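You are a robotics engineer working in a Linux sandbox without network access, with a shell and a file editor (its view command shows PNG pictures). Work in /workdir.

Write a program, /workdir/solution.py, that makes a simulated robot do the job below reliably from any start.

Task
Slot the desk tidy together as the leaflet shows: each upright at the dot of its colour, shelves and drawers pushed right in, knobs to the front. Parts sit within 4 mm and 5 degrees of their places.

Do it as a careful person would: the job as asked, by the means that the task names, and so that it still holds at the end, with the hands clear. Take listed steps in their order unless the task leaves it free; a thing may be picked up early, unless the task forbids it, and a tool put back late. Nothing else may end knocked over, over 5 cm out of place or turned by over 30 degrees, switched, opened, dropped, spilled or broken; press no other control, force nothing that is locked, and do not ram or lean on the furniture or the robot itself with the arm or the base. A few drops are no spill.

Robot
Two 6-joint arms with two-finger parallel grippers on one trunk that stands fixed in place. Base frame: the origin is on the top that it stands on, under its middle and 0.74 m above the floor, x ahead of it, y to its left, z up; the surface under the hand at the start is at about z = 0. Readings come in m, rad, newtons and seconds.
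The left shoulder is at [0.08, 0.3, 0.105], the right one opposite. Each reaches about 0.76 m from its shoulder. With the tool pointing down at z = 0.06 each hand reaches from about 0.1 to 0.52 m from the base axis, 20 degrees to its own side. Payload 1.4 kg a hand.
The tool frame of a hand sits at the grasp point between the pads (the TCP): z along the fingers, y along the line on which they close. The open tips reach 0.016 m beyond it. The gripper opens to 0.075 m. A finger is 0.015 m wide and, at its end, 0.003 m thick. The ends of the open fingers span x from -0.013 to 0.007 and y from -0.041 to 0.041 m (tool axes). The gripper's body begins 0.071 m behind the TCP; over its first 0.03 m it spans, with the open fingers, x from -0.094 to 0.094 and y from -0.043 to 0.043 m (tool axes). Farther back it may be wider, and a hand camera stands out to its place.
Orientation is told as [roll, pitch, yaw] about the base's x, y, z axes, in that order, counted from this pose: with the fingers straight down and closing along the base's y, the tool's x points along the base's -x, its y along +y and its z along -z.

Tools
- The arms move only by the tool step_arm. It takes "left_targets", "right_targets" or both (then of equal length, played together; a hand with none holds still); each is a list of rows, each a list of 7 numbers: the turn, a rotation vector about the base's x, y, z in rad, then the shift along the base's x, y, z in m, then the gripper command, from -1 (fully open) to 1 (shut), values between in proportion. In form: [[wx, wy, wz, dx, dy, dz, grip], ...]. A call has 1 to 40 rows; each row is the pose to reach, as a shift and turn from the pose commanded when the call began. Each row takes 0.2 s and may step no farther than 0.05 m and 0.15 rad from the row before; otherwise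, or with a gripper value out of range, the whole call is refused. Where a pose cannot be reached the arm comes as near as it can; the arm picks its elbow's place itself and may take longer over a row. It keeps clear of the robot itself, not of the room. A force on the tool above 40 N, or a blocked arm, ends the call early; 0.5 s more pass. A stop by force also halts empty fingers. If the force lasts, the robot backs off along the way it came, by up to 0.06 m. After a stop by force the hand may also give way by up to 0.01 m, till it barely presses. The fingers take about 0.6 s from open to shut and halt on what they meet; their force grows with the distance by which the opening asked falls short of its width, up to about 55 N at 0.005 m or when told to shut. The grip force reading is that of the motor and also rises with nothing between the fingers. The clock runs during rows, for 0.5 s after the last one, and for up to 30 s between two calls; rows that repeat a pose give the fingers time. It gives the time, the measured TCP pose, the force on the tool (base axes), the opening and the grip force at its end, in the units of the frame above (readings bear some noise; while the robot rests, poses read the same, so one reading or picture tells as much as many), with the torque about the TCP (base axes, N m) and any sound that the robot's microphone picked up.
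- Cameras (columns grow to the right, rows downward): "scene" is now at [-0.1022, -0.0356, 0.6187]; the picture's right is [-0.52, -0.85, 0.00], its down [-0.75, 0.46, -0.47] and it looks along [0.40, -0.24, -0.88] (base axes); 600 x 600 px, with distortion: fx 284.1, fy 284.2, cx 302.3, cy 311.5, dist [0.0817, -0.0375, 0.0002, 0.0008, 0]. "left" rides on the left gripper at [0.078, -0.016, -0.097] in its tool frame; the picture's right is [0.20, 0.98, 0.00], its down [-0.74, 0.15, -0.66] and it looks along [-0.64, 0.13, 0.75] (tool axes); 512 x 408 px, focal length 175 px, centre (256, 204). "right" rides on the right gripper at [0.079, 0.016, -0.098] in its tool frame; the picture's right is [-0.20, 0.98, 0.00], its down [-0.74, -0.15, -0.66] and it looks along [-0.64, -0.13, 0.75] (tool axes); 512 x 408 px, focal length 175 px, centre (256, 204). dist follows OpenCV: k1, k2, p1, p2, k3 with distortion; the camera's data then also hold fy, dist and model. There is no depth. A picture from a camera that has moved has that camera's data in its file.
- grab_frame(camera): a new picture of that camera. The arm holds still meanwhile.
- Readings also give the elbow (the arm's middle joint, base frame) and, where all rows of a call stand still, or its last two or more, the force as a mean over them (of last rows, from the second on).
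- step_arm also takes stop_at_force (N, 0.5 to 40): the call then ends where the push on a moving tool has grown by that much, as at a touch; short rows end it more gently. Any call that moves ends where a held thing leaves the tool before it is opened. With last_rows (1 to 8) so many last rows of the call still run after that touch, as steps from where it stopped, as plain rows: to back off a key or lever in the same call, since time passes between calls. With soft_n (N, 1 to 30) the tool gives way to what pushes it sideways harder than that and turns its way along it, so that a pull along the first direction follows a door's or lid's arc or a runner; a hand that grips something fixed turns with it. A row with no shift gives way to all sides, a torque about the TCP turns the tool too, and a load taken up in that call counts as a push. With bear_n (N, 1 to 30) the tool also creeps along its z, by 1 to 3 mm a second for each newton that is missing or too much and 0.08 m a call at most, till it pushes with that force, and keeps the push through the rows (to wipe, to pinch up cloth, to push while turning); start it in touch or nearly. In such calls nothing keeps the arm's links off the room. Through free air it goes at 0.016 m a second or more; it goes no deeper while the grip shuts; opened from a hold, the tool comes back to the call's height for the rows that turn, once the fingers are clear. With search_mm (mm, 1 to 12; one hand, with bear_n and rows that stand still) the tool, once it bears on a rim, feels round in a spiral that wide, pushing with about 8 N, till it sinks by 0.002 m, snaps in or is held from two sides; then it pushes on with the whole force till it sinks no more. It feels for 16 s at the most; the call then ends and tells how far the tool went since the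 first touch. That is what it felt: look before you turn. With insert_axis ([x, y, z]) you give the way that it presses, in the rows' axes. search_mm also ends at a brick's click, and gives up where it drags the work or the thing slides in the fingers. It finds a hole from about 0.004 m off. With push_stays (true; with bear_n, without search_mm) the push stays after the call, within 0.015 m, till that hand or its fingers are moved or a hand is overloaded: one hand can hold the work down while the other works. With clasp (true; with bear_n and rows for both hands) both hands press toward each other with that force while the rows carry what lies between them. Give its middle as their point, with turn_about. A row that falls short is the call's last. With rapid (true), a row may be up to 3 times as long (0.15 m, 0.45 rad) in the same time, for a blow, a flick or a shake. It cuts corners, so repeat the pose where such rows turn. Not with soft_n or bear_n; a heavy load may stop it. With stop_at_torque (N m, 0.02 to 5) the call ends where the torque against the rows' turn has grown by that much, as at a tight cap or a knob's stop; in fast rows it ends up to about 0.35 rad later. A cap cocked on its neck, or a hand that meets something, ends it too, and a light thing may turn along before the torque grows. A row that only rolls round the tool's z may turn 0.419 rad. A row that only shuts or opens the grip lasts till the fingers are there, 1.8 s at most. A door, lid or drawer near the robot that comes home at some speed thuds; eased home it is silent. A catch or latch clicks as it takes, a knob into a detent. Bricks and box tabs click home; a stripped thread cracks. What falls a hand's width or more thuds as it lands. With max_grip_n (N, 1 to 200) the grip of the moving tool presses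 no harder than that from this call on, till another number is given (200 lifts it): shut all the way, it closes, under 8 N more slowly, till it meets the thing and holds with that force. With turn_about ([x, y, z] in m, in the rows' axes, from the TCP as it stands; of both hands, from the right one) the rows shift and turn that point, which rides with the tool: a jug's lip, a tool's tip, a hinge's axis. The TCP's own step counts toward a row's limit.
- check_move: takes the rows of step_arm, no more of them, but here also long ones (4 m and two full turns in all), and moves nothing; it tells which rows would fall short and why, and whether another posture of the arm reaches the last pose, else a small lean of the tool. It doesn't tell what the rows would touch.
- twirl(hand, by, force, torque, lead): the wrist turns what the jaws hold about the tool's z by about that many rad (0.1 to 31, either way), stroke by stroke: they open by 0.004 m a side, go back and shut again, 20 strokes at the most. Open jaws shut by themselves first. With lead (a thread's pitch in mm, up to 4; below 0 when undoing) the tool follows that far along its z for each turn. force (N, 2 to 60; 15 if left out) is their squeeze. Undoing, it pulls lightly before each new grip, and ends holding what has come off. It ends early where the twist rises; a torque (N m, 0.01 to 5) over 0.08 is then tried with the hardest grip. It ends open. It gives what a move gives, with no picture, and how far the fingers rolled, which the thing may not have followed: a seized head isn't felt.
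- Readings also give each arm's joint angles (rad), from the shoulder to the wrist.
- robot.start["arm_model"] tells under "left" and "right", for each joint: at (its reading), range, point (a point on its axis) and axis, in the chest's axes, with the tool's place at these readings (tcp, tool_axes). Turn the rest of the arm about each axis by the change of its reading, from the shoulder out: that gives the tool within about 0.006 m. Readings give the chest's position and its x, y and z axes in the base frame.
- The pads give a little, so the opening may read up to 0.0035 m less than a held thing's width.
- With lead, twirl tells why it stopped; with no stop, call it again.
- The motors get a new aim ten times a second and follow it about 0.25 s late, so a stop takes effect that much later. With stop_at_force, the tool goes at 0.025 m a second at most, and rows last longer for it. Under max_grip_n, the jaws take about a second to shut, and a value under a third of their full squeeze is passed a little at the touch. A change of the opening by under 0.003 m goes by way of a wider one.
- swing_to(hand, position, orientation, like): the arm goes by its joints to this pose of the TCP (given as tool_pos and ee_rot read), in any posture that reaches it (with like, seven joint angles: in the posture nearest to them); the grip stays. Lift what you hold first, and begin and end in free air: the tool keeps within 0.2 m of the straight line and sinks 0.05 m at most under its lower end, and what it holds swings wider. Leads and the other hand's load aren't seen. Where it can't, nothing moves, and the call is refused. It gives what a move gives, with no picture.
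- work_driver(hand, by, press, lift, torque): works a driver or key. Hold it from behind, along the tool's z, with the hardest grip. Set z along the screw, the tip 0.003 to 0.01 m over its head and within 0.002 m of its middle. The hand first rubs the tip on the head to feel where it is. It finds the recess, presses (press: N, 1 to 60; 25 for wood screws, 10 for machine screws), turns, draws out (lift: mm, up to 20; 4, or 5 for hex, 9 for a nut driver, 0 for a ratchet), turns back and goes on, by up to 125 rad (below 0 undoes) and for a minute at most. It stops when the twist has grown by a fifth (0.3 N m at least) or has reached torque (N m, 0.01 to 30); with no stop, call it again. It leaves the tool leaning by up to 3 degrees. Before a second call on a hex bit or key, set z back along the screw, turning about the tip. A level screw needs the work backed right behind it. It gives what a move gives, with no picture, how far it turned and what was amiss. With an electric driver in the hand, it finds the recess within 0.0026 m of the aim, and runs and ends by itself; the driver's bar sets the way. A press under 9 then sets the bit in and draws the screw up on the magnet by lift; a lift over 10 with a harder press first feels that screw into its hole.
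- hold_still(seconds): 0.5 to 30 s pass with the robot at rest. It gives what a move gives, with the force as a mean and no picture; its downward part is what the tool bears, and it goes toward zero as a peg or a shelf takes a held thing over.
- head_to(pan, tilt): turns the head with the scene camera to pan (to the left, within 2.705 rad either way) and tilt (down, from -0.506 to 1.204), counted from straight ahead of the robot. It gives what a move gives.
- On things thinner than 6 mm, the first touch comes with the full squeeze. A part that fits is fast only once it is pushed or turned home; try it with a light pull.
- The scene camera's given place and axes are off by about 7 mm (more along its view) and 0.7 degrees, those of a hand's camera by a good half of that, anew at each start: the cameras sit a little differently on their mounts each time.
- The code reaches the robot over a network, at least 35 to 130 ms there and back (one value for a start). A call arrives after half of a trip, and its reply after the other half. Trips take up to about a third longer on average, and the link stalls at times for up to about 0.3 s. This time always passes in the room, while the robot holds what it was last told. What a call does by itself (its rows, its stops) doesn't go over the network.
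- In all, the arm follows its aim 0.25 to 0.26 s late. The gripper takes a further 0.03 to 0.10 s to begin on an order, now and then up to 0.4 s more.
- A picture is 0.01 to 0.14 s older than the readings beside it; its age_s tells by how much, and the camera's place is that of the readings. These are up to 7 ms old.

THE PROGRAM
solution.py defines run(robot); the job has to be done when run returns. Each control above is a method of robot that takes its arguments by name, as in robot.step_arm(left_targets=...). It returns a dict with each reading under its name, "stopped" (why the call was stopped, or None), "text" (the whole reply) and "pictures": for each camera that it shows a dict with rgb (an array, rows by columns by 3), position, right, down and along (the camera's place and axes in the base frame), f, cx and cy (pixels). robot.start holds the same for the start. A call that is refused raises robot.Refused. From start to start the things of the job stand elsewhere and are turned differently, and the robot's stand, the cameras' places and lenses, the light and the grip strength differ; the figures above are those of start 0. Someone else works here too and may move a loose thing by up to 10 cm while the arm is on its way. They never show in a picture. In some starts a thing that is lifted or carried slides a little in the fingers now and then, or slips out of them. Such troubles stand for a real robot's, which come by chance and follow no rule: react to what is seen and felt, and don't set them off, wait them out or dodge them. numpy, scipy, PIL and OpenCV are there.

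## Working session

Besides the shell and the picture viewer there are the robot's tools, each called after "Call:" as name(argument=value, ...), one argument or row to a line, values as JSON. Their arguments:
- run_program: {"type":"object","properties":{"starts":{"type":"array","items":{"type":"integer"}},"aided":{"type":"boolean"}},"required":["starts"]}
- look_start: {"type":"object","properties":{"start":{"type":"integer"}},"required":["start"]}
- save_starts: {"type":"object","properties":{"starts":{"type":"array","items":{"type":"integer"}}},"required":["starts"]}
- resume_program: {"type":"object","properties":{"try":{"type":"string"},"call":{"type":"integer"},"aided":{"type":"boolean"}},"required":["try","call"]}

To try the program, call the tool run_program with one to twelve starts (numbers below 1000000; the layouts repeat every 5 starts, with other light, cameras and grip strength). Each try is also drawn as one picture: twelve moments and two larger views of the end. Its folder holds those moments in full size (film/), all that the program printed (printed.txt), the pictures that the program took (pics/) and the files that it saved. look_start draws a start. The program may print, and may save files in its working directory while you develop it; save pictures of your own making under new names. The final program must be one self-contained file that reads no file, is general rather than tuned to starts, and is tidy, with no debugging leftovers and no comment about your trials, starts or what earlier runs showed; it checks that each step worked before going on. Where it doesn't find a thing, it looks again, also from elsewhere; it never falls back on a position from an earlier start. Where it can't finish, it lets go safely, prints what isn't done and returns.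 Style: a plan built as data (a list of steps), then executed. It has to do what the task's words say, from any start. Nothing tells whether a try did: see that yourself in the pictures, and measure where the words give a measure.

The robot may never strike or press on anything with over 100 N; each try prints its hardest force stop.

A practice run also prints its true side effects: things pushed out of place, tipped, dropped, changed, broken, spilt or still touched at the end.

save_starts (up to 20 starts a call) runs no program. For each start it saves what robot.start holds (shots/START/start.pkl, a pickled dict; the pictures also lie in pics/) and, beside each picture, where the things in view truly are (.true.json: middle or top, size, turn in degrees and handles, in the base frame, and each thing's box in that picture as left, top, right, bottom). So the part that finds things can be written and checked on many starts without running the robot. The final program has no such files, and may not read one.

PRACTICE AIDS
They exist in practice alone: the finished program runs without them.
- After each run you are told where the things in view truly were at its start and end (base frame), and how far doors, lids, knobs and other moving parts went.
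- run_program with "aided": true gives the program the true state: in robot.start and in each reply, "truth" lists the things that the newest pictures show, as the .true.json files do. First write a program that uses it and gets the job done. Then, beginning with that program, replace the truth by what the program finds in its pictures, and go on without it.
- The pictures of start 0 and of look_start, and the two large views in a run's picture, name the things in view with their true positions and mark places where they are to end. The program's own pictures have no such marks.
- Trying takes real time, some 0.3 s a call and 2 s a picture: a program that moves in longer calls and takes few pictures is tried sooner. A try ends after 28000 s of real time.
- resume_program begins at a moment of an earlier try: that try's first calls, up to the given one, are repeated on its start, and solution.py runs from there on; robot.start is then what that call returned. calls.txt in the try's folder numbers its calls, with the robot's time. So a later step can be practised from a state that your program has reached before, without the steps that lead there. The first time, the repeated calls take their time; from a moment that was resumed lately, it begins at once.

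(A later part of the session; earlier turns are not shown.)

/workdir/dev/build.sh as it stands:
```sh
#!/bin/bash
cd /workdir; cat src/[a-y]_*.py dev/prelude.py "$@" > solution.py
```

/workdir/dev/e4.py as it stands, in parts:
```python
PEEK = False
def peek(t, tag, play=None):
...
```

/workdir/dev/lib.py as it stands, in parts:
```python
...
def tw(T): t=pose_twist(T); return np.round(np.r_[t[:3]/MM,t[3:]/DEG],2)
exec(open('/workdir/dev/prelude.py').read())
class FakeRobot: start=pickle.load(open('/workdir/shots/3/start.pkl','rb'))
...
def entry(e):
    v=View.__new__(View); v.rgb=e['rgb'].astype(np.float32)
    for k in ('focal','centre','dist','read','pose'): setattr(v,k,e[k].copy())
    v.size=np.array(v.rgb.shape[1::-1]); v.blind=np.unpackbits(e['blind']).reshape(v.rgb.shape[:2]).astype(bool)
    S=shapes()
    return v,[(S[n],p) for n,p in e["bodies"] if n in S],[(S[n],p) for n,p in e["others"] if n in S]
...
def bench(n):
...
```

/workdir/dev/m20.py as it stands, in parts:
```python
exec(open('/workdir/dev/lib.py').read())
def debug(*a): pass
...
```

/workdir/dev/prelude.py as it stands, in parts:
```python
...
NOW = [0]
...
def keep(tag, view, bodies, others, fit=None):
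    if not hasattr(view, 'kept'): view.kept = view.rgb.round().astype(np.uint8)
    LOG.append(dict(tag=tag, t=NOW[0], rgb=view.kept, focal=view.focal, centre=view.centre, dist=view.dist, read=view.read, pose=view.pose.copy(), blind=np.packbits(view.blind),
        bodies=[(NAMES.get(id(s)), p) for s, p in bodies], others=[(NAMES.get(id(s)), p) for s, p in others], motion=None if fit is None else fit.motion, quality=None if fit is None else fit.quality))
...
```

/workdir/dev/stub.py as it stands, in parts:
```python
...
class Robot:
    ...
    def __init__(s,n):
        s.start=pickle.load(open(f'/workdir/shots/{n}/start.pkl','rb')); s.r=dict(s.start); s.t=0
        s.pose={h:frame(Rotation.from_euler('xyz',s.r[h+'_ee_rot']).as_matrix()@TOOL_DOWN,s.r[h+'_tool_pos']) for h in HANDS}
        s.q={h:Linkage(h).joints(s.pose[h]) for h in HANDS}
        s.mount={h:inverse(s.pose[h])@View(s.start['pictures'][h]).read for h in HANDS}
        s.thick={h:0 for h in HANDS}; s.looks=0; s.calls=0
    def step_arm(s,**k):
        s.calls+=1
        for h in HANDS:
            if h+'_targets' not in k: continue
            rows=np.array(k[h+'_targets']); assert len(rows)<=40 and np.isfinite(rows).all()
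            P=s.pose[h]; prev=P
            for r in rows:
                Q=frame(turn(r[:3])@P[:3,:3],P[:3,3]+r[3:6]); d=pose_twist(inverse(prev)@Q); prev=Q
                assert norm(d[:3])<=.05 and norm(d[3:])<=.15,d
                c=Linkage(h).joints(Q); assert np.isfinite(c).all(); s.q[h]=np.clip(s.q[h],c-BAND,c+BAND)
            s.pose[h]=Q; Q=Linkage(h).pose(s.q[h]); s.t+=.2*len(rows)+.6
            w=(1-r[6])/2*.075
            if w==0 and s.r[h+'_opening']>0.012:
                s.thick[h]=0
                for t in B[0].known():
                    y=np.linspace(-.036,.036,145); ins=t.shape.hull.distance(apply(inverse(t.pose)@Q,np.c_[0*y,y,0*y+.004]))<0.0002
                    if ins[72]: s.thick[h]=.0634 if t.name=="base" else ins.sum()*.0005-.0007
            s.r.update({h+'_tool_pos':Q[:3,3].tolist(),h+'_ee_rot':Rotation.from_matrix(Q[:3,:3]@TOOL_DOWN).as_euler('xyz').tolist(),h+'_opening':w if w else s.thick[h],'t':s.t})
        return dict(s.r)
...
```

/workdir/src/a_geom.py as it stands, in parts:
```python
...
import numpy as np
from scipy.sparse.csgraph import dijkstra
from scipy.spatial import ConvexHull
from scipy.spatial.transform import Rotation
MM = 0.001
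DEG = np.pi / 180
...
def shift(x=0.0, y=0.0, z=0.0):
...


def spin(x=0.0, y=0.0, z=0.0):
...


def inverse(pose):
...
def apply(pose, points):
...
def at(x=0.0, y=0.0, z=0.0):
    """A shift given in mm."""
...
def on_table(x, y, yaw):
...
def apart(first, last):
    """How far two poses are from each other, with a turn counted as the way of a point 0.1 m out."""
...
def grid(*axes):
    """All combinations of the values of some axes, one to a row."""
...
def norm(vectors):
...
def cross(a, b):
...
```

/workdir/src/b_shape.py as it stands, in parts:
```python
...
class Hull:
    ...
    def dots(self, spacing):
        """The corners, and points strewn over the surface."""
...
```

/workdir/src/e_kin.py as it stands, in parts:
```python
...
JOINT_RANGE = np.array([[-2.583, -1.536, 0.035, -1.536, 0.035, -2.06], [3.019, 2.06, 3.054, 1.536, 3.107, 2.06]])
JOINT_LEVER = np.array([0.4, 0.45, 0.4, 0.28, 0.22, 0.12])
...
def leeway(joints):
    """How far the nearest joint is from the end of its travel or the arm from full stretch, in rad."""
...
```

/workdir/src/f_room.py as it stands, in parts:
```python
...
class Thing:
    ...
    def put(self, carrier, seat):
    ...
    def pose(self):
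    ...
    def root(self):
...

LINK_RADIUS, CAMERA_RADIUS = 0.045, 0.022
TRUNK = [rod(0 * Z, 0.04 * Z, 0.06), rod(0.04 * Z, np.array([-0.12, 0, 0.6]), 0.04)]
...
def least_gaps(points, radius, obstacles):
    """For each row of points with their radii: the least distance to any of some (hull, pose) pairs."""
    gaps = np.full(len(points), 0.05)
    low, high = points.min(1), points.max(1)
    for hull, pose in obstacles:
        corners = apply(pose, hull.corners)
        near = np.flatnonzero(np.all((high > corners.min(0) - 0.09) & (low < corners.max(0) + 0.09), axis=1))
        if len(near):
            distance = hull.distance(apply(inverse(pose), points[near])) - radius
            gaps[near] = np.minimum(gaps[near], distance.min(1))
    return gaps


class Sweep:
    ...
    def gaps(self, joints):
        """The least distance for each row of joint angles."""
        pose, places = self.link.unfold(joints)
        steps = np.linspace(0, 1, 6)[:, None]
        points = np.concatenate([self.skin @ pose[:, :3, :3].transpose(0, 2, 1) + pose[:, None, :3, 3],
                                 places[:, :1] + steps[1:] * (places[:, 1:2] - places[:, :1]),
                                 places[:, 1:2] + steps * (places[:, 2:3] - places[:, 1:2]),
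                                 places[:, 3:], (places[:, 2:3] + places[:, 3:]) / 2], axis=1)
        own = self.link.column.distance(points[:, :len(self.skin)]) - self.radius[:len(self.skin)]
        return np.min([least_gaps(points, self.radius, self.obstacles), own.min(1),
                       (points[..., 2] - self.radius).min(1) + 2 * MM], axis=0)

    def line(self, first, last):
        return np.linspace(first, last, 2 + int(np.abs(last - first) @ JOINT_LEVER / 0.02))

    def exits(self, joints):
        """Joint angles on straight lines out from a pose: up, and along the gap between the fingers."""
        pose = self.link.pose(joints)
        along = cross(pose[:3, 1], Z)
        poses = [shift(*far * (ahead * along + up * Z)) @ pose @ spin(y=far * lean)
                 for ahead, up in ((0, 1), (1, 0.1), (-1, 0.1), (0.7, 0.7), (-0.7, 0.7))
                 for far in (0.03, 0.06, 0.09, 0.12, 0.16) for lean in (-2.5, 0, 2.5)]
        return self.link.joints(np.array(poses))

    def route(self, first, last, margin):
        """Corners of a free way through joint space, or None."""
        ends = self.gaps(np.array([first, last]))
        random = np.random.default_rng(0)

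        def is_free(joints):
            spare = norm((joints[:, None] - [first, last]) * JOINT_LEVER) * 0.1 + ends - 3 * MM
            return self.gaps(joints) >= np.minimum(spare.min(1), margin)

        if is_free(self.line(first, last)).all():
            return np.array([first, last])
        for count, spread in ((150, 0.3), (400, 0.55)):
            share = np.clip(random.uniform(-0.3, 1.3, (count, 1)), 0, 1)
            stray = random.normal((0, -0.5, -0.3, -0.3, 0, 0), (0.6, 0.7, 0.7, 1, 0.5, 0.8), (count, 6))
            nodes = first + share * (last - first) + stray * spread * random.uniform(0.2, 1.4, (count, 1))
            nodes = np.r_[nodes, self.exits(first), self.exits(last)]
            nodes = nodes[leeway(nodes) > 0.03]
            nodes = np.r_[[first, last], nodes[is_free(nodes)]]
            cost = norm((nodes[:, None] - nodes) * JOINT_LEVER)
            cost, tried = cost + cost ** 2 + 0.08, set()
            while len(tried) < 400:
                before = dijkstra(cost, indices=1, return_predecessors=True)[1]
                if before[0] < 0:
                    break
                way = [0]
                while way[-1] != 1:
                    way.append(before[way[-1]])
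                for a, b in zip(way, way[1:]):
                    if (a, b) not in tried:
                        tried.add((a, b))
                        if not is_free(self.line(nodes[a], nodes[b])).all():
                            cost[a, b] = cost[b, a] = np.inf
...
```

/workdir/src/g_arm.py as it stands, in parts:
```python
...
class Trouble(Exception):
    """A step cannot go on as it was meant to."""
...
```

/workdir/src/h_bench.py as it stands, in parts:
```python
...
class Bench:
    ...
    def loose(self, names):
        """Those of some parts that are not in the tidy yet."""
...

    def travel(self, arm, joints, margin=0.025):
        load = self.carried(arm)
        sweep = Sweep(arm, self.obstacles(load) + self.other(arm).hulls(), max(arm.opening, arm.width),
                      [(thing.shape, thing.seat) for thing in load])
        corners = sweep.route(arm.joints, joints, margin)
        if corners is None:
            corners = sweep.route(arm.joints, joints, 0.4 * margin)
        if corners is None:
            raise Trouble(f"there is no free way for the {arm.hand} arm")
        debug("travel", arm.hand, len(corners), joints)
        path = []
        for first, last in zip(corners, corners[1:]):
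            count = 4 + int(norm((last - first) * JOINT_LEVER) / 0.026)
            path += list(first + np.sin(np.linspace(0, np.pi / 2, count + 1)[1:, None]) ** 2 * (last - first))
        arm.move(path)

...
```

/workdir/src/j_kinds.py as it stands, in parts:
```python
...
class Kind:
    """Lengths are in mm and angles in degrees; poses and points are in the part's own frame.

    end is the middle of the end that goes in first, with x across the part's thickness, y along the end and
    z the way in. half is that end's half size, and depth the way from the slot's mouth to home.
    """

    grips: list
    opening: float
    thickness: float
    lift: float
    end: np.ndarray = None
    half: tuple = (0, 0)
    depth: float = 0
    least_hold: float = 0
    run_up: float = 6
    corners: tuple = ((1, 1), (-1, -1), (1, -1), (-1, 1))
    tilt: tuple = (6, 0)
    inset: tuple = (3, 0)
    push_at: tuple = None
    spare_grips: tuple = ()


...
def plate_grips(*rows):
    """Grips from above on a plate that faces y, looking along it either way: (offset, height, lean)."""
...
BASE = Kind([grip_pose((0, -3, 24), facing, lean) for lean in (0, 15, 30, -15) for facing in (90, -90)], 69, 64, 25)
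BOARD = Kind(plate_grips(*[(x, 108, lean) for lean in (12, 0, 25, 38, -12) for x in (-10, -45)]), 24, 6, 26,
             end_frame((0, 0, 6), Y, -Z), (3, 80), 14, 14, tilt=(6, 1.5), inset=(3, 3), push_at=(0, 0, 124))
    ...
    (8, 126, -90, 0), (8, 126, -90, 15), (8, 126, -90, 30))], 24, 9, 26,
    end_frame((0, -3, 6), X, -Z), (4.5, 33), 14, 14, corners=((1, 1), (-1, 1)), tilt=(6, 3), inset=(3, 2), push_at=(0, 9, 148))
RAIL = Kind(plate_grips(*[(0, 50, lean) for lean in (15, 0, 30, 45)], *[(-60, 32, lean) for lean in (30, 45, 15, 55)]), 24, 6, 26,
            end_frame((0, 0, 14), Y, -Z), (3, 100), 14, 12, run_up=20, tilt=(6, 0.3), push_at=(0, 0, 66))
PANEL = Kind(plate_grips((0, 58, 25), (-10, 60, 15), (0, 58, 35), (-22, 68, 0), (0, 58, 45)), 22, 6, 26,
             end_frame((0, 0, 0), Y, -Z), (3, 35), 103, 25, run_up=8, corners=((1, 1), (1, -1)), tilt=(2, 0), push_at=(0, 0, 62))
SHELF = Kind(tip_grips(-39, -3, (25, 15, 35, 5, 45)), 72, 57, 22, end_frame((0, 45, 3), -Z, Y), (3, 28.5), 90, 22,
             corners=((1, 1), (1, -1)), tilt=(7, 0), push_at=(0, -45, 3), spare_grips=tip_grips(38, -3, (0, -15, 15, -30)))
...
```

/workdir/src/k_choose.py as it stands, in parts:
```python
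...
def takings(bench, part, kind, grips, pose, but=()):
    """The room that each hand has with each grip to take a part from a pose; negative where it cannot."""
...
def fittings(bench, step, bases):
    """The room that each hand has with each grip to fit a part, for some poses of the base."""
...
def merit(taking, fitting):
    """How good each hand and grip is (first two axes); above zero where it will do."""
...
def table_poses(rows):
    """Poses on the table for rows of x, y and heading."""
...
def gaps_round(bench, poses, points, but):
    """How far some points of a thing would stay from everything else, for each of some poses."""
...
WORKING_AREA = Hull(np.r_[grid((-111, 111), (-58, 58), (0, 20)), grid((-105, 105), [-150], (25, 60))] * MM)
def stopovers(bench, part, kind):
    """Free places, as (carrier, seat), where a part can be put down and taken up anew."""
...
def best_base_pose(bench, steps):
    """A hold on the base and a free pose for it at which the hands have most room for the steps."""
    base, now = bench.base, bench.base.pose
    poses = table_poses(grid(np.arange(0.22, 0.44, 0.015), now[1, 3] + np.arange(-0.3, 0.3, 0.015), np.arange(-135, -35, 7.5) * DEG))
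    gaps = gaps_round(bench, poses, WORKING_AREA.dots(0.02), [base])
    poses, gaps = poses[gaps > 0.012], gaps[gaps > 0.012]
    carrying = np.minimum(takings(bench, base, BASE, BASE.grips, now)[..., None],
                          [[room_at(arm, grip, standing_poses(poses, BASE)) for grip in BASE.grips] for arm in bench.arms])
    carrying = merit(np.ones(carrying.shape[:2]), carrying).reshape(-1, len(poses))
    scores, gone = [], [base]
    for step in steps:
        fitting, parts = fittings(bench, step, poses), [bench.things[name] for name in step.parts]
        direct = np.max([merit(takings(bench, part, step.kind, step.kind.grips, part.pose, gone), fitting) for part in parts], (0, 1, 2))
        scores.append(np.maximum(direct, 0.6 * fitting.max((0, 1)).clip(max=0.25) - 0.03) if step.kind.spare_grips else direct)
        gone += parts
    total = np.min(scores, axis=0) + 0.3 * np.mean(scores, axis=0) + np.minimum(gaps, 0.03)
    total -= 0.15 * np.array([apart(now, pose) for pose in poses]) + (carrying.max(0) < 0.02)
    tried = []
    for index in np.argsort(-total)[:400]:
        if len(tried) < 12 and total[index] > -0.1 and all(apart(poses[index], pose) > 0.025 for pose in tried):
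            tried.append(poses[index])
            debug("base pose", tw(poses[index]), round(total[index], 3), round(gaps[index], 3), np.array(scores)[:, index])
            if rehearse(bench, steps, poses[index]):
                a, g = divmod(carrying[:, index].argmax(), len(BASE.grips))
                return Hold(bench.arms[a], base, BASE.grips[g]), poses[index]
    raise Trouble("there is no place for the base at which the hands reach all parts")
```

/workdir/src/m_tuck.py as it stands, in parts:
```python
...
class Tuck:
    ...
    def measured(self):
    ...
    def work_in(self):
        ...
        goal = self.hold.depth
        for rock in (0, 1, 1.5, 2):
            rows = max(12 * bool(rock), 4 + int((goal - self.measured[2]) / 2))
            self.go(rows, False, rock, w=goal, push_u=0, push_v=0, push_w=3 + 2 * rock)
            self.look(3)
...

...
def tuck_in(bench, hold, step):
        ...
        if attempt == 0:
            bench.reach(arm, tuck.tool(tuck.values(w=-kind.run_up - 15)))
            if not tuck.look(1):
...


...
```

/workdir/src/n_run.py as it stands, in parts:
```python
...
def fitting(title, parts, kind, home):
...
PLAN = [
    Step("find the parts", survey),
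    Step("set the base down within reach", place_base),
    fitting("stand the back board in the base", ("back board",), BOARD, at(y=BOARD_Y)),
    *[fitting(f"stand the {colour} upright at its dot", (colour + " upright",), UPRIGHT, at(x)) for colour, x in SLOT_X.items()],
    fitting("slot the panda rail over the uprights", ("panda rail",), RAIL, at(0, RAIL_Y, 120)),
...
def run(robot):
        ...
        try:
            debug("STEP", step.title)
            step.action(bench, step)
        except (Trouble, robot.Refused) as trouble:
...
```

```bash
cd /workdir/dev && for p in "3 0" "4 6" "2"; do for n in $p; do (python3 stub.py $n > /tmp/s$n.txt 2>&1 &) ; done; sleep 45; done; for n in 0 6 2 3 4; do echo "--- $n"; grep -E "base pose|rehears|Stopped|cpu|Error|File|together|route failed" /tmp/s$n.txt | cut -c1-170 | tail -8; done
```

```text
--- 0
  27.2 base pose [ 265. -354.    0.   -0.   -0. -135.] -0.081 0.015 [ 0.17  0.23  0.2   0.14  0.12 -0.06  0.03  0.18 -0.09 -0.09  0.12 -0.1  -0.09]
  27.2 rehearsal fails slot the panda rail over the uprights [ 265. -354.    0.   -0.   -0. -135.]
  27.2 base pose [ 310. -294.    0.    0.    0.  -60.] -0.092 0.013 [-0.02  0.13  0.18  0.25  0.23  0.03 -0.11 -0.09  0.18  0.19 -0.11  0.15  0.19]
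  27.2 rehearsal fails stand the back board in the base [ 310. -294.    0.    0.    0.  -60.]
  27.2 base pose [ 280.  -279.     0.     0.     0.   -52.5] -0.093 0.023 [ 0.2   0.13  0.13  0.19  0.23  0.2  -0.13 -0.07  0.18  0.18 -0.13  0.16  0.19]
  27.2 rehearsal fails slide the lemon panel down the middle [ 280.  -279.     0.     0.     0.   -52.5]
Stopped: there is no place for the base at which the hands reach all parts. Not done: set the base down within reach; stand the back board in the base; stand the red upri
cpu 10.154405355453491 sim 27.200000000000003 looks 3 calls 8
--- 6
  36.0 base pose [295.  132.    0.    0.    0.  -67.5] 0.124 0.027 [0.06 0.22 0.23 0.23 0.23 0.06 0.13 0.11 0.12 0.12 0.08 0.09 0.17]
Stopped: the base is not between the fingers. Not done: set the base down within reach; stand the back board in the base; stand the red upright at its dot; stand the yell
cpu 8.510459423065186 sim 49.40000000000001 looks 5 calls 17
--- 2
  36.6 rehearsal fails push in the upper right shelf [325.  104.    0.    0.    0.  -37.5]
  36.6 base pose [340.   74.    0.    0.    0.  -37.5] 0.098 0.016 [0.06 0.23 0.17 0.23 0.23 0.11 0.14 0.12 0.12 0.12 0.12 0.12 0.25]
  36.6 rehearsal fails push in the upper right shelf [340.   74.    0.    0.    0.  -37.5]
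  36.6 base pose [355.  119.    0.    0.    0.  -37.5] 0.097 0.022 [0.06 0.23 0.17 0.23 0.23 0.11 0.15 0.12 0.16 0.12 0.12 0.12 0.25]
  36.6 rehearsal fails push in the upper right shelf [355.  119.    0.    0.    0.  -37.5]
  36.6 base pose [340. 104.   0.   0.   0. -45.] 0.096 0.023 [0.05 0.23 0.17 0.23 0.23 0.11 0.16 0.17 0.19 0.12 0.08 0.12 0.25]
Stopped: the base is not between the fingers. Not done: set the base down within reach; stand the back board in the base; stand the red upright at its dot; stand the yell
cpu 11.217172622680664 sim 50.000000000000014 looks 5 calls 17
--- 3
  37.2 base pose [295.  144.    0.    0.    0.  -67.5] 0.121 0.026 [0.06 0.21 0.13 0.23 0.23 0.11 0.15 0.15 0.21 0.22 0.11 0.06 0.18]
Stopped: the base is not between the fingers. Not done: set the base down within reach; stand the back board in the base; stand the red upright at its dot; stand the yell
cpu 7.96834921836853 sim 49.80000000000001 looks 5 calls 17
--- 4
  38.6 rehearsal fails push in the upper right shelf [355.   15.    0.    0.    0.  -52.5]
  38.6 base pose [340.   60.    0.    0.    0.  -37.5] 0.149 0.032 [0.1  0.23 0.12 0.23 0.2  0.23 0.25 0.12 0.12 0.12 0.12 0.21 0.25]
  38.6 rehearsal fails push in the upper right shelf [340.   60.    0.    0.    0.  -37.5]
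  38.6 base pose [340.  45.   0.   0.   0. -45.] 0.146 0.027 [0.1  0.23 0.13 0.23 0.2  0.23 0.25 0.12 0.12 0.11 0.12 0.21 0.24]
  38.6 rehearsal fails push in the upper right shelf [340.  45.   0.   0.   0. -45.]
  38.6 base pose [325.  75.   0.   0.   0. -75.] 0.143 0.031 [0.1  0.22 0.08 0.23 0.2  0.18 0.25 0.18 0.25 0.25 0.08 0.16 0.22]
Stopped: the base is not between the fingers. Not done: set the base down within reach; stand the back board in the base; stand the red upright at its dot; stand the yell
cpu 11.92554235458374 sim 50.80000000000001 looks 5 calls 17
```

```bash
cd /workdir/dev && python3 - <<'E'
s=open('stub.py').read()
s=s.replace("if w==0 and s.r[h+'_opening']>0.012:","if w==0 and s.w.get(h,1)>0:").replace("s.r.update({h+'_tool_pos'","s.w[h]=w; s.r.update({h+'_tool_pos'").replace("s.looks=0;","s.looks=0; s.w={};")
open('stub.py','w').write(s)
E
cat > m21.py <<'E'
exec(open('/workdir/dev/lib.py').read())
np.set_printoptions(precision=2,suppress=True,linewidth=200)
b=bench(4); b.base.put(None,on_table(.34,.06,-37.5*DEG))
for s in PLAN[2:11]: b.things[s.parts[0] if s.kind is not SHELF else b.loose(s.parts)[0].name].put(b.base,s.home)
s=PLAN[11]; print(s.title); print(fittings(b,s,b.base.pose[None])[...,0])
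p=b.loose(s.parts)[0]
for c,seat in stopovers(b,p,SHELF): print(c.name,tw(seat)[:3],takings(b,p,SHELF,SHELF.grips+SHELF.spare_grips,c.pose@seat).ravel())
E
python3 m21.py
```

```text
push in the upper right shelf
[[-1.   -1.   -1.   -0.19 -1.  ]
 [ 0.33  0.36  0.31  0.17  0.3 ]]
shelf rest [-88.   0.  14.] [ 0.33  0.32  0.36  0.29  0.32  0.34  0.32  0.33  0.18 -1.   -1.   -1.   -1.   -1.   -1.   -1.   -1.   -1.  ]
shelf rest [ 0.  0. 14.] [-1.   -1.   -1.    0.03 -1.    0.05  0.18  0.02  0.2  -1.   -1.   -1.   -1.   -1.   -1.   -1.   -1.   -1.  ]
shelf rest [88.  0. 14.] [-0.26 -0.24 -0.23 -0.18 -0.52 -0.02  0.11 -0.12  0.2  -1.   -1.   -1.   -1.   -1.   -1.   -1.   -1.   -1.  ]
long holder [-45. -33.  20.] [ 0.23  0.28  0.19  0.35  0.16 -1.   -1.   -1.   -0.49 -1.   -1.   -1.   -1.   -1.   -1.   -1.   -1.   -1.  ]
long holder [  0. -33.  20.] [ 0.27  0.33  0.23  0.4   0.18 -1.   -1.   -1.   -0.44 -1.   -1.   -1.   -1.   -1.   -1.   -1.   -1.   -1.  ]
long holder [ 45. -33.  20.] [ 0.32  0.38  0.27  0.44  0.18 -1.   -1.   -1.   -0.45 -1.   -1.   -1.   -1.   -1.   -1.   -1.   -1.   -1.  ]
short holder [-45. -28.  20.] [ 0.    0.1  -0.12  0.19 -0.35 -1.   -1.   -1.   -1.    0.24  0.24  0.24  0.25  0.2  -1.   -1.   -1.   -1.  ]
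short holder [  0. -28.  20.] [-0.11  0.06 -1.    0.19 -1.   -1.   -1.   -1.   -1.    0.12  0.17  0.08  0.2   0.03 -1.   -1.   -1.   -1.  ]
short holder [ 45. -28.  20.] [-1.   -1.   -1.   -0.05 -1.   -1.   -1.   -0.01 -1.   -0.01 -1.   -0.03 -1.   -0.04 -1.   -1.   -1.   -1.  ]
```

```bash
cd /workdir/dev && cat > m22.py <<'E'
exec(open('/workdir/dev/lib.py').read())
from dataclasses import replace
np.set_printoptions(precision=2,suppress=True,linewidth=220)
def debug(*a): pass
rows={'back board':[(x,z,l) for x in (-70,-10) for z in (108,) for l in (-12,0,12,25,38,50,62)],
 'panda rail':[(x,z,l) for x,z in ((0,50),(-60,32),(-15,40)) for l in (0,15,30,45,55,65)],
 'lemon panel':[(x,z,l) for x,z in ((0,58),(-15,45),(-20,34)) for l in (0,15,30,45,55,65)]}
n=int(sys.argv[1]); b=bench(n); base=b.base; now=base.pose
poses = table_poses(grid(np.arange(0.2, 0.44, 0.015), now[1, 3] + np.arange(-0.3, 0.45, 0.015), np.arange(-150, -20, 7.5) * DEG))
gaps = gaps_round(b, poses, WORKING_AREA.dots(0.02), [base]); poses,gaps=poses[gaps>0.008],gaps[gaps>0.008]; print(len(poses))
S=[];W=[];gone=[base]
for s in PLAN[2:]:
    if s.parts[0] in rows:
        k=s.kind; object.__setattr__(k,'grips',plate_grips(*rows[s.parts[0]])); lab=[(r,sd) for r in rows[s.parts[0]] for sd in '+-']
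    else: lab=list(range(len(s.kind.grips)))
    f=fittings(b,s,poses); parts=[b.things[x] for x in s.parts]
    if s.kind.spare_grips: m=f-0.02
    else:
        t=takings(b,parts[0],s.kind,s.kind.grips,parts[0].pose,gone); m=np.minimum(t[...,None]+.06*np.sign(t[...,None]),f)-.02
    gone+=parts; m=m.reshape(-1,len(poses)); S.append(m.max(0)); W.append([('LR'[i//len(lab)],lab[i%len(lab)]) for i in m.argmax(0)])
S=np.array(S); tot=S.min(0); seen=[]
for i in np.argsort(-tot)[:300]:
    if all(apart(poses[i],p)>.04 for p in seen) and len(seen)<5:
        seen.append(poses[i]); print(tw(poses[i])[[0,1,5]],round(gaps[i],3),S[:,i]); print('    ',' '.join(f'{W[k][i][0]}{W[k][i][1]}'.replace(' ','') for k in range(len(S))))
E
python3 m22.py 0; python3 m22.py 3
```

```text
827
[ 320. -339. -150.] 0.011 [0.3  0.31 0.36 0.31 0.2  0.29 0.2  0.44 0.15 0.17 0.5  0.2  0.16]
     R((-10,108,38),'-') R4 R4 R3 R0 R((0,50,55),'-') R((0,58,30),'-') R1 R1 R3 L3 L3 R2
[ 290. -309. -150.] 0.009 [0.21 0.16 0.2  0.18 0.12 0.18 0.12 0.55 0.27 0.31 0.53 0.33 0.35]
     R((-10,108,25),'-') R3 R3 R2 R0 R((0,50,45),'-') R((0,58,15),'-') L4 L4 L4 L1 L3 L3
[ 260.  -294.  -142.5] 0.01 [0.15 0.17 0.18 0.12 0.06 0.1  0.12 0.34 0.15 0.18 0.39 0.24 0.27]
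     R((-70,108,38),'-') R3 R3 R0 R0 R((0,50,30),'-') R((-20,34,15),'-') L2 L4 L4 L0 L3 L3
[ 305. -309. -135.] 0.013 [0.33 0.39 0.36 0.21 0.14 0.26 0.17 0.41 0.04 0.04 0.47 0.08 0.02]
     R((-10,108,38),'-') R4 R3 R0 R0 R((0,50,55),'-') R((0,58,30),'-') L4 R3 R3 L1 L3 R0
[ 290.  -339.  -142.5] 0.02 [ 0.24  0.39  0.37  0.2   0.14  0.21  0.12  0.49  0.01  0.01  0.5  -0.   -0.01]
     R((-10,108,25),'-') R4 R3 R0 R0 R((0,50,55),'-') R((-20,34,15),'-') L4 R3 R3 L3 R0 R2
794
[305.  159.  -22.5] 0.021 [0.08 0.4  0.16 0.35 0.29 0.17 0.21 0.35 0.47 0.46 0.28 0.5  0.5 ]
     L((-10,108,0),'+') R3 R2 R3 R3 L((-15,40,15),'+') L((-15,45,15),'+') R1 R1 R0 R0 R0 R0
[320. 129. -30.] 0.017 [0.08 0.42 0.16 0.39 0.3  0.16 0.21 0.32 0.42 0.38 0.25 0.43 0.45]
     L((-10,108,0),'+') R2 R2 R2 R2 L((-15,40,15),'+') L((-15,45,15),'+') R1 R1 R0 R0 R0 R2
[260.  159.  -22.5] 0.021 [0.08 0.33 0.16 0.39 0.3  0.13 0.21 0.2  0.5  0.46 0.11 0.48 0.48]
     L((-10,108,0),'+') R2 R2 R2 R2 L((-15,40,15),'+') L((-15,45,15),'+') R3 R1 R0 R0 R0 R0
[350.  174.  -22.5] 0.017 [0.08 0.4  0.14 0.35 0.28 0.15 0.21 0.49 0.58 0.5  0.44 0.59 0.54]
     L((-10,108,0),'+') R3 R3 R3 R4 L((-15,40,15),'+') L((-15,45,15),'+') R0 R0 R2 R0 R0 R0
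[320.  159.  -37.5] 0.014 [0.08 0.4  0.14 0.35 0.29 0.12 0.21 0.21 0.51 0.55 0.15 0.55 0.55]
     L((-10,108,0),'+') R3 R3 R3 R3 L((-15,40,15),'+') L((-15,45,15),'+') R1 R1 R0 R0 R0 R0
```

```bash
cd /workdir && cat > dev/ed.py <<'E'
def edit(p,*pairs):
    p='/workdir/'+p; s=open(p).read()
    for a,b in pairs:
        assert s.count(a)==1,(p,a,s.count(a)); s=s.replace(a,b)
    open(p,'w').write(s)
E
cd dev && python3 - <<'E'
from ed import edit
edit('src/j_kinds.py',
 ("plate_grips(*[(x, 108, lean) for lean in (12, 0, 25, 38, -12) for x in (-10, -45)])","plate_grips(*[(-10, 108, lean) for lean in (12, 0, 25, 38, -12, 50)], (-50, 108, 12), (-50, 108, 38))"),
 ("plate_grips(*[(0, 50, lean) for lean in (15, 0, 30, 45)], *[(-60, 32, lean) for lean in (30, 45, 15, 55)])","plate_grips((0, 48, 15), (0, 48, 0), (-10, 42, 15), (0, 48, 30), (0, 48, 45), (0, 50, 55), (-60, 32, 30), (-60, 32, 45))"),
 ("plate_grips((0, 58, 25), (-10, 60, 15), (0, 58, 35), (-22, 68, 0), (0, 58, 45))","plate_grips((0, 56, 28), (-10, 58, 15), (-15, 45, 15), (-15, 45, 30), (-22, 68, 0), (0, 56, 45), (-20, 34, 15))"))
edit('src/k_choose.py',
 ("np.arange(-135, -35, 7.5) * DEG))\n    gaps","np.arange(-150, -22, 7.5) * DEG))\n    gaps"),
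 ("poses, gaps = poses[gaps > 0.012], gaps[gaps > 0.012]","poses, gaps = poses[gaps > 0.01], gaps[gaps > 0.01]"),
 ('''        fitting, parts = fittings(bench, step, poses), [bench.things[name] for name in step.parts]
        direct = np.max([merit(takings(bench, part, step.kind, step.kind.grips, part.pose, gone), fitting) for part in parts], (0, 1, 2))
        scores.append(np.maximum(direct, 0.6 * fitting.max((0, 1)).clip(max=0.25) - 0.03) if step.kind.spare_grips else direct)
        gone += parts
''','''        kind, fitting = step.kind, fittings(bench, step, poses)
        taking = np.array([takings(bench, part, kind, [*kind.grips, *kind.spare_grips], part.pose, gone) for part in bench.loose(step.parts)])
        score = merit(taking[..., :len(kind.grips)].max(0), fitting).max((0, 1))
        if kind.spare_grips:
            share = np.where(taking.max(2).min(0) > 0, 0.6, 0.35)
            score = np.maximum(score, (share[:, None] * fitting.max(1).clip(max=0.3)).max(0) - 0.02)
        scores.append(score)
        gone += bench.loose(step.parts)
'''),
 ('''    total -= 0.15 * np.array([apart(now, pose) for pose in poses]) + (carrying.max(0) < 0.02)
''','''    total -= 0.2 * np.array([apart(now, pose) for pose in poses]) + (carrying.max(0) < 0.02)
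    total -= 0.05 * (poses[:, :3, 0] @ now[:3, 0] < np.cos(27 * DEG))
'''))
E
./build.sh dev/e4.py; cat > stubs.sh <<'E'
#!/bin/bash
cd /workdir/dev
echo "${STARTS:-0 6 2 3 4}" | tr ' ' '\n' | OMP_NUM_THREADS=1 OPENBLAS_NUM_THREADS=1 xargs -P2 -I{} sh -c "python3 stub.py {} $* > /tmp/s{}.txt 2>&1"
for n in ${STARTS:-0 6 2 3 4}; do echo "--- $n: poses tried $(grep -c 'base pose' /tmp/s$n.txt)"; grep "base pose" /tmp/s$n.txt | tail -1 | cut -c1-170; grep -E "Stopped|cpu|Error|File|together|route failed" /tmp/s$n.txt | cut -c1-150 | tail -5; done
E
chmod +x stubs.sh; time ./stubs.sh
```

```text
--- 0: poses tried 1
  27.2 base pose [ 280.  -294.     0.    -0.    -0.  -142.5] 0.073 0.016 [0.19 0.18 0.2  0.14 0.13 0.14 0.08 0.23 0.11 0.13 0.2  0.08 0.08]
 174.0 route failed [ 0.01 -0.  ] 252 400 [-0.99  0.15  1.65  0.95  1.04 -0.88] [ 0.46 -0.37  2.08  1.18  2.23  1.32]
 174.0 route failed [ 0.01 -0.  ] 153 400 [-0.99  0.15  1.65  0.95  1.04 -0.88] [ 0.46 -0.37  2.08  1.18  2.23  1.32]
 174.0 route failed [ 0.01 -0.  ] 292 400 [-0.99  0.15  1.65  0.95  1.04 -0.88] [ 0.46 -0.37  2.08  1.18  2.23  1.32]
Stopped: there is no free way for the right arm. Not done: stand the yellow upright at its dot; stand the green upright at its dot; stand the blue upr
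cpu 114.74017000198364 sim 174.0 looks 32 calls 75
--- 6: poses tried 1
  36.0 base pose [325.  117.    0.    0.    0.  -67.5] 0.12 0.033 [0.05 0.22 0.23 0.23 0.23 0.06 0.14 0.14 0.16 0.14 0.11 0.21 0.25]
 126.2 route failed [ 0.01 -0.  ] 307 400 [ 0.77 -0.52  2.36  0.45  1.82  0.22] [1.31 0.51 1.3  0.6  2.21 0.71]
 126.2 route failed [ 0.01 -0.  ] 208 400 [ 0.77 -0.52  2.36  0.45  1.82  0.22] [1.31 0.51 1.3  0.6  2.21 0.71]
 126.2 route failed [ 0.01 -0.  ] 360 400 [ 0.77 -0.52  2.36  0.45  1.82  0.22] [1.31 0.51 1.3  0.6  2.21 0.71]
Stopped: there is no free way for the right arm. Not done: stand the red upright at its dot; stand the yellow upright at its dot; stand the green upri
cpu 105.27699780464172 sim 126.20000000000003 looks 22 calls 53
--- 2: poses tried 6
  36.6 base pose [280.  104.    0.    0.    0.  -67.5] 0.062 0.013 [0.04 0.22 0.16 0.23 0.23 0.1  0.16 0.07 0.2  0.18 0.02 0.04 0.13]
 130.2 route failed [ 0.01 -0.  ] 242 400 [ 1.45 -0.44  2.23  1.17  2.43  1.34] [1.4  0.43 1.41 0.63 2.27 0.81]
 130.2 route failed [ 0.01 -0.  ] 180 400 [ 1.45 -0.44  2.23  1.17  2.43  1.34] [1.4  0.43 1.41 0.63 2.27 0.81]
 130.2 route failed [ 0.01 -0.  ] 282 400 [ 1.45 -0.44  2.23  1.17  2.43  1.34] [1.4  0.43 1.41 0.63 2.27 0.81]
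Stopped: there is no free way for the right arm. Not done: stand the red upright at its dot; stand the yellow upright at its dot; stand the green upri
cpu 110.0403699874878 sim 130.20000000000002 looks 22 calls 53
--- 3: poses tried 1
  37.2 base pose [295.  144.    0.    0.    0.  -67.5] 0.096 0.026 [0.04 0.21 0.13 0.23 0.23 0.11 0.17 0.15 0.21 0.22 0.12 0.05 0.18]
  File "/workdir/solution.py", line 1872, in go
  File "/workdir/solution.py", line 1034, in press
  File "/workdir/solution.py", line 1006, in solve
  File "/workdir/solution.py", line 732, in joints
IndexError: too many indices for array: array is 1-dimensional, but 2 were indexed
--- 4: poses tried 1
  38.6 base pose [325.  75.   0.   0.   0. -75.] 0.086 0.031 [0.1  0.22 0.08 0.23 0.2  0.18 0.25 0.18 0.25 0.25 0.09 0.16 0.22]
 132.8 route failed [ 0.01 -0.  ] 228 400 [ 1.79 -0.56  2.29  1.21  2.43  1.31] [1.29 0.44 1.39 0.64 2.28 0.82]
 132.8 route failed [ 0.01 -0.  ] 168 400 [ 1.79 -0.56  2.29  1.21  2.43  1.31] [1.29 0.44 1.39 0.64 2.28 0.82]
 132.8 route failed [ 0.01 -0.  ] 268 400 [ 1.79 -0.56  2.29  1.21  2.43  1.31] [1.29 0.44 1.39 0.64 2.28 0.82]
Stopped: there is no free way for the right arm. Not done: stand the red upright at its dot; stand the yellow upright at its dot; stand the green upri
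cpu 99.05698466300964 sim 132.79999999999998 looks 22 calls 54
real	4m52.793s
user	8m12.120s
sys	0m10.191s
```

```bash
cd /workdir/dev && python3 - <<'E'
from ed import edit
edit('src/f_room.py',
('''    gaps = np.full(len(points), 0.05)
    low, high = points.min(1), points.max(1)
    for hull, pose in obstacles:
        corners = apply(pose, hull.corners)
        near = np.flatnonzero(np.all((high > corners.min(0) - 0.09) & (low < corners.max(0) + 0.09), axis=1))
        if len(near):
            distance = hull.distance(apply(inverse(pose), points[near])) - radius
            gaps[near] = np.minimum(gaps[near], distance.min(1))
    return gaps
''','''    gaps, radius = np.full(len(points), FAR), np.broadcast_to(radius, points.shape[1])
    by_axis = np.ascontiguousarray(np.moveaxis(points, -1, 0), np.float32)
    reach = (radius + FAR).astype(np.float32)
    for hull, pose in obstacles:
        corners, inside = apply(pose, hull.corners).astype(np.float32), True
        for values, low, high in zip(by_axis, corners.min(0), corners.max(0)):
            inside = inside & (values > low - reach) & (values < high + reach)
        row, point = np.nonzero(inside)
        if len(row):
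            np.minimum.at(gaps, row, hull.distance(apply(inverse(pose), points[row, point])) - radius[point])
    return gaps
'''),
('LINK_RADIUS, CAMERA_RADIUS = 0.045, 0.022','LINK_RADIUS, CAMERA_RADIUS, FAR = 0.045, 0.022, 0.04'),
('''        own = self.link.column.distance(points[:, :len(self.skin)]) - self.radius[:len(self.skin)]
        return np.min([least_gaps(points, self.radius, self.obstacles), own.min(1),
''','''        own = least_gaps(points[:, :len(self.skin)], self.radius[:len(self.skin)], [(self.link.column, np.eye(4))])
        return np.min([least_gaps(points, self.radius, self.obstacles), own,
'''))
edit('src/j_kinds.py',('    run_up: float = 6\n','    run_up: float = 6\n    stand_off: float = 0\n'),
 ('corners=((1, 1), (-1, 1)), tilt=(6, 3)','stand_off=25, corners=((1, 1), (-1, 1)), tilt=(6, 3)'))
edit('src/m_tuck.py',('tuck.values(w=-kind.run_up - 15)','tuck.values(v=kind.stand_off, w=-kind.run_up - 12)'),
 ('4 + int((goal - self.measured[2]) / 2)','4 + int(abs(goal - self.measured[2]) / 2)'))
E
./build.sh dev/e4.py; time ./stubs.sh
```

```text
--- 0: poses tried 1
  27.2 base pose [ 280.  -294.     0.    -0.    -0.  -142.5] 0.073 0.016 [0.19 0.18 0.2  0.14 0.13 0.14 0.08 0.23 0.11 0.13 0.2  0.08 0.08]
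 177.0 route failed [0.01 0.02] 231 400 [-0.99  0.15  1.65  0.95  1.04 -0.88] [ 0.6  -0.36  2.07  1.27  2.26  1.5 ]
 177.0 route failed [0.01 0.02] 147 400 [-0.99  0.15  1.65  0.95  1.04 -0.88] [ 0.6  -0.36  2.07  1.27  2.26  1.5 ]
 177.0 route failed [0.01 0.02] 281 400 [-0.99  0.15  1.65  0.95  1.04 -0.88] [ 0.6  -0.36  2.07  1.27  2.26  1.5 ]
Stopped: there is no free way for the right arm. Not done: stand the yellow upright at its dot; stand the green upright at its dot; stand the blue upr
cpu 18.615938186645508 sim 177.0 looks 32 calls 76
--- 6: poses tried 1
  36.0 base pose [325.  117.    0.    0.    0.  -67.5] 0.12 0.033 [0.05 0.22 0.23 0.23 0.23 0.06 0.14 0.14 0.16 0.14 0.11 0.21 0.25]
 407.8 route failed [0.01 0.01] 136 400 [-0.38  0.2   1.78  1.26  1.33 -1.95] [ 0.68  0.04  1.52  1.37  1.42 -0.48]
 407.8 route failed [0.01 0.01] 253 400 [-0.38  0.2   1.78  1.26  1.33 -1.95] [ 0.68  0.04  1.52  1.37  1.42 -0.48]
 407.8 route failed [0.01 0.01] 165 401 [-0.38  0.2   1.78  1.26  1.33 -1.95] [ 0.68  0.04  1.52  1.37  1.42 -0.48]
Stopped: the shelf 1 is not between the fingers. Not done: push in the left shelf; push in the lower right shelf; push in the upper right shelf; push 
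cpu 27.18329381942749 sim 471.1999999999998 looks 83 calls 191
--- 2: poses tried 6
  36.6 base pose [280.  104.    0.    0.    0.  -67.5] 0.062 0.013 [0.04 0.22 0.16 0.23 0.23 0.1  0.16 0.07 0.2  0.18 0.02 0.04 0.13]
 130.2 route failed [0.01 0.02] 238 400 [ 1.45 -0.44  2.23  1.17  2.43  1.34] [1.46 0.38 1.48 0.64 2.3  0.86]
 130.2 route failed [0.01 0.02] 181 400 [ 1.45 -0.44  2.23  1.17  2.43  1.34] [1.46 0.38 1.48 0.64 2.3  0.86]
 130.2 route failed [0.01 0.02] 287 400 [ 1.45 -0.44  2.23  1.17  2.43  1.34] [1.46 0.38 1.48 0.64 2.3  0.86]
Stopped: there is no free way for the right arm. Not done: stand the red upright at its dot; stand the yellow upright at its dot; stand the green upri
cpu 15.345290660858154 sim 130.20000000000002 looks 22 calls 53
--- 3: poses tried 1
  37.2 base pose [295.  144.    0.    0.    0.  -67.5] 0.096 0.026 [0.04 0.21 0.13 0.23 0.23 0.11 0.17 0.15 0.21 0.22 0.12 0.05 0.18]
 414.6 route failed [0.01 0.01] 259 400 [-0.31  0.3   1.66  1.27  1.32 -1.89] [ 0.67 -0.11  1.66  1.38  1.41 -0.49]
 414.6 route failed [0.01 0.01] 172 401 [-0.31  0.3   1.66  1.27  1.32 -1.89] [ 0.67 -0.11  1.66  1.38  1.41 -0.49]
 414.6 route failed [0.01 0.01] 296 400 [-0.31  0.3   1.66  1.27  1.32 -1.89] [ 0.67 -0.11  1.66  1.38  1.41 -0.49]
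Stopped: there is no free way for the left arm. Not done: slide the lemon panel down the middle; push in the left shelf; push in the lower right shelf
cpu 28.421950340270996 sim 414.59999999999985 looks 72 calls 168
--- 4: poses tried 1
  38.6 base pose [325.  75.   0.   0.   0. -75.] 0.086 0.031 [0.1  0.22 0.08 0.23 0.2  0.18 0.25 0.18 0.25 0.25 0.09 0.16 0.22]
 133.2 route failed [0.01 0.02] 219 400 [ 1.79 -0.56  2.29  1.21  2.43  1.31] [1.34 0.39 1.46 0.66 2.31 0.88]
 133.2 route failed [0.01 0.02] 167 400 [ 1.79 -0.56  2.29  1.21  2.43  1.31] [1.34 0.39 1.46 0.66 2.31 0.88]
 133.2 route failed [0.01 0.02] 272 400 [ 1.79 -0.56  2.29  1.21  2.43  1.31] [1.34 0.39 1.46 0.66 2.31 0.88]
Stopped: there is no free way for the right arm. Not done: stand the red upright at its dot; stand the yellow upright at its dot; stand the green upri
cpu 15.225732803344727 sim 133.2 looks 22 calls 54
real	0m56.305s
user	1m44.760s
sys	0m1.048s
```

```bash
cd /workdir/dev && python3 - <<'E'
p='/workdir/src/f_room.py'; s=open(p).read()
a=s.index('    def line(self, first, last):')
s=s[:a]+'''    def exits(self, joints):
        """Joint angles on straight lines out from a pose: up, and along the gap between the fingers."""
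        pose = self.link.pose(joints)
        along = cross(pose[:3, 1], Z)
        poses = [shift(*far * (ahead * along + up * Z)) @ pose @ spin(y=far * lean)
                 for ahead, up in ((0, 1), (1, 0.1), (-1, 0.1), (0.7, 0.7), (-0.7, 0.7))
                 for far in (0.04, 0.1) for lean in (-3, 0, 3)]
        joints = self.link.joints(np.array(poses))
        return joints[leeway(joints) > 0]


class Route:
    """A search for a way through joint space that keeps a margin, or near its ends as much as they have."""

    def __init__(self, sweep, first, last, margin):
        self.sweep, self.ends, self.margin = sweep, np.array([first, last]), margin
        self.end_gaps = sweep.gaps(self.ends)
        self.random = np.random.default_rng(0)

    def is_free(self, joints):
        spare = norm((joints[:, None] - self.ends) * JOINT_LEVER) * 0.08 + self.end_gaps - 3 * MM
        return self.sweep.gaps(joints) >= np.minimum(spare.min(1), self.margin)

    def joins(self, first, last):
        line = np.linspace(first, last, 2 + int(np.abs(last - first) @ JOINT_LEVER / 0.02))
        return self.is_free(line[2::5]).all() and self.is_free(line).all() if len(line) > 8 else self.is_free(line).all()

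    def grow(self, tree):
        """Adds free branches to a tree, which is a list of ways from its root."""
        tips, count = np.array([way[-1] for way in tree]), 24
        chosen = self.random.integers(len(tree))
        line = self.ends[0] + self.random.uniform(0, 1, (count, 1)) * (self.ends[1] - self.ends[0])
        aims = np.r_[line + self.random.normal((0, -0.3, -0.2, -0.2, 0, 0), (0.4, 0.4, 0.4, 0.6, 0.3, 0.4), (count, 6)),
                     self.sweep.exits(tips[chosen])[::1 if len(tree) == 1 else 2]]
        parents = norm((aims[:, None] - tips) * JOINT_LEVER).argmin(1)
        parents[count:] = chosen
        steps = np.clip(aims, JOINT_RANGE[0] + 0.04, JOINT_RANGE[1] - 0.04) - tips[parents]
        steps *= np.minimum(1, 0.2 / (np.abs(steps) @ JOINT_LEVER + 1e-9))[:, None]
        lines = tips[parents, None] + np.linspace(0.1, 1, 10)[:, None] * steps[:, None]
        reached = self.is_free(lines.reshape(-1, 6)).reshape(-1, 10).cumprod(1).sum(1)
        grown = [tree[parent] + [line[free - 1]] for parent, line, free in zip(parents, lines, reached) if free > 2]
        tree += grown
        return grown

    def shortened(self, way):
        for _ in range(3):
            points = [*np.linspace(way[:-1], way[1:], 3, endpoint=False, axis=1).reshape(-1, 6), way[-1]]
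            way, here = [points[0]], 0
            while here < len(points) - 1:
                here = next((k for k in range(len(points) - 1, here + 1, -1) if self.joins(points[here], points[k])), here + 1)
                way.append(points[here])
            way = way[::-1]
        return way[::-1]

    def corners(self, rounds):
        """The corners of a free way, or None."""
        if self.joins(*self.ends):
            return self.ends
        trees = [[[end]] for end in self.ends]
        for side in islice(cycle((0, 1)), rounds):
            grown, others = self.grow(trees[side]), trees[1 - side]
            tips = np.array([way[-1] for way in others])
            for near in [grown[index] for index in self.random.permutation(len(grown))[:8]]:
                far = others[np.argmin(norm((tips - near[-1]) * JOINT_LEVER) + self.random.uniform(0, 0.15, len(tips)))]
                if self.joins(near[-1], far[-1]):
                    return self.shortened((near + far[::-1])[::1 - 2 * side])
        debug("route failed", self.margin, self.end_gaps, [len(tree) for tree in trees], *self.ends)
        return None


'''
open(p,'w').write(s)
from ed import edit
edit('src/a_geom.py',('from scipy.sparse.csgraph import dijkstra\n',''))
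edit('src/h_bench.py',('''        corners = sweep.route(arm.joints, joints, margin)
        if corners is None:
            corners = sweep.route(arm.joints, joints, 0.4 * margin)
        if corners is None:
            raise Trouble(f"there is no free way for the {arm.hand} arm")
        debug("travel", arm.hand, len(corners), joints)
''','''        for margin, rounds in ((0.025, 24), (0.016, 50), (0.009, 120)):
            corners = Route(sweep, arm.joints, joints, margin).corners(rounds)
            if corners is not None:
                break
        else:
            raise Trouble(f"there is no free way for the {arm.hand} arm")
        debug("travel", arm.hand, margin, len(corners), round(norm(np.diff(corners, axis=0) * JOINT_LEVER).sum(), 2), joints)
'''),('def travel(self, arm, joints, margin=0.025):','def travel(self, arm, joints):'))
edit('dev/stub.py',("y=np.linspace(-.036,.036,145); ins=t.shape.hull.distance(apply(inverse(t.pose)@Q,np.c_[0*y,y,0*y+.004]))<0.0002","y=np.linspace(-.036,.036,145); ins=t.shape.hull.distance(apply(inverse(t.pose)@Q,np.c_[0*y,y,0*y+.009]))<0.0002"))
E
./build.sh dev/e4.py; time ./stubs.sh;  grep -h travel /tmp/s?.txt | awk '{print $4,$5}' | sort | uniq -c
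```

```text
--- 0: poses tried 1
  27.4 base pose [ 280.  -294.     0.    -0.    -0.  -142.5] 0.073 0.016 [0.19 0.18 0.2  0.14 0.13 0.14 0.08 0.23 0.11 0.13 0.2  0.08 0.08]
 286.4 route failed 0.025 [0.01 0.02] [374, 31] [-0.74  0.31  1.35  1.32  1.43 -0.73] [-0.37 -0.7   2.15  1.42  1.62  0.55]
Stopped: no hand can bring the shelf 1 to its place. Not done: push in the upper right shelf; push in the pink drawer; push in the mint drawer; push i
cpu 14.936930656433105 sim 628.0000000000003 looks 110 calls 256
--- 6: poses tried 1
  36.0 base pose [325.  117.    0.    0.    0.  -67.5] 0.12 0.033 [0.05 0.22 0.23 0.23 0.23 0.06 0.14 0.14 0.16 0.14 0.11 0.21 0.25]
The desk tidy is together.
cpu 19.887866258621216 sim 1009.6000000000017 looks 167 calls 404
--- 2: poses tried 6
  36.6 base pose [280.  104.    0.    0.    0.  -67.5] 0.062 0.013 [0.04 0.22 0.16 0.23 0.23 0.1  0.16 0.07 0.2  0.18 0.02 0.04 0.13]
 129.0 route failed 0.025 [0.01 0.02] [98, 332] [ 1.45 -0.44  2.23  1.17  2.43  1.34] [1.46 0.38 1.48 0.64 2.3  0.86]
The desk tidy is together.
cpu 27.708579301834106 sim 1045.2000000000016 looks 172 calls 417
--- 3: poses tried 1
  37.2 base pose [295.  144.    0.    0.    0.  -67.5] 0.096 0.026 [0.04 0.21 0.13 0.23 0.23 0.11 0.17 0.15 0.21 0.22 0.12 0.05 0.18]
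The desk tidy is together.
cpu 23.271361351013184 sim 1055.200000000002 looks 172 calls 419
--- 4: poses tried 1
  38.6 base pose [325.  75.   0.   0.   0. -75.] 0.086 0.031 [0.1  0.22 0.08 0.23 0.2  0.18 0.25 0.18 0.25 0.25 0.09 0.16 0.22]
The desk tidy is together.
cpu 22.088510513305664 sim 996.4000000000018 looks 162 calls 388
      1 0.016 4
      1 0.016 6
    129 0.025 2
    104 0.025 3
     34 0.025 4
     16 0.025 5
real	1m5.783s
user	1m46.403s
sys	0m2.408s
```

```bash
cd /workdir/dev && python3 - <<'E'
from ed import edit
edit('dev/prelude.py',("view.kept = view.rgb.round().astype(np.uint8)","view.kept = cv2.imencode('.jpg', view.rgb.round().astype(np.uint8), [cv2.IMWRITE_JPEG_QUALITY, 96])[1]"))
edit('dev/lib.py',("v.rgb=e['rgb'].astype(np.float32)","v.rgb=(e['rgb'] if e['rgb'].ndim==3 else cv2.imdecode(e['rgb'],1)).astype(np.float32)"))
edit('src/n_run.py',('''            debug("STEP", step.title)
''','''            debug("STEP", number, step.title, checkpoint(bench, number))
'''))
s=open('/workdir/dev/prelude.py').read()+'''
def checkpoint(b, number):
    if 'STUB' in globals(): return ''
    name = lambda c: None if c is None else getattr(c, 'name', None) or c.hand
    state = dict(number=number, t=NOW[0], things={k: (name(t.carrier), t.seat, t.place) for k, t in b.things.items()}, doubt=b.doubt.matrix, head=(b.head.read, b.head.fix),
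                 arms=[{k: v for k, v in vars(a).items() if k not in ('robot', 'link', 'reply')} for a in b.arms])
    pickle.dump(state, open(f'state{number}.pkl', 'wb')); return ''
def restore(b, state):
    owners = {**b.things, **{a.hand: a for a in b.arms}, None: None}
    for k, (c, seat, place) in state['things'].items(): t = b.things[k]; t.carrier, t.seat, t.place = owners[c], seat, place
    b.doubt.matrix = state['doubt']; b.head.read, b.head.fix = state['head']
    for a, v in zip(b.arms, state['arms']): vars(a).update(v)
'''
open('/workdir/dev/prelude.py','w').write(s)
E
sed -i 's/PEEK = False/PEEK = True/' e4.py; ./build.sh dev/e4.py
```

```text
(no output)
```

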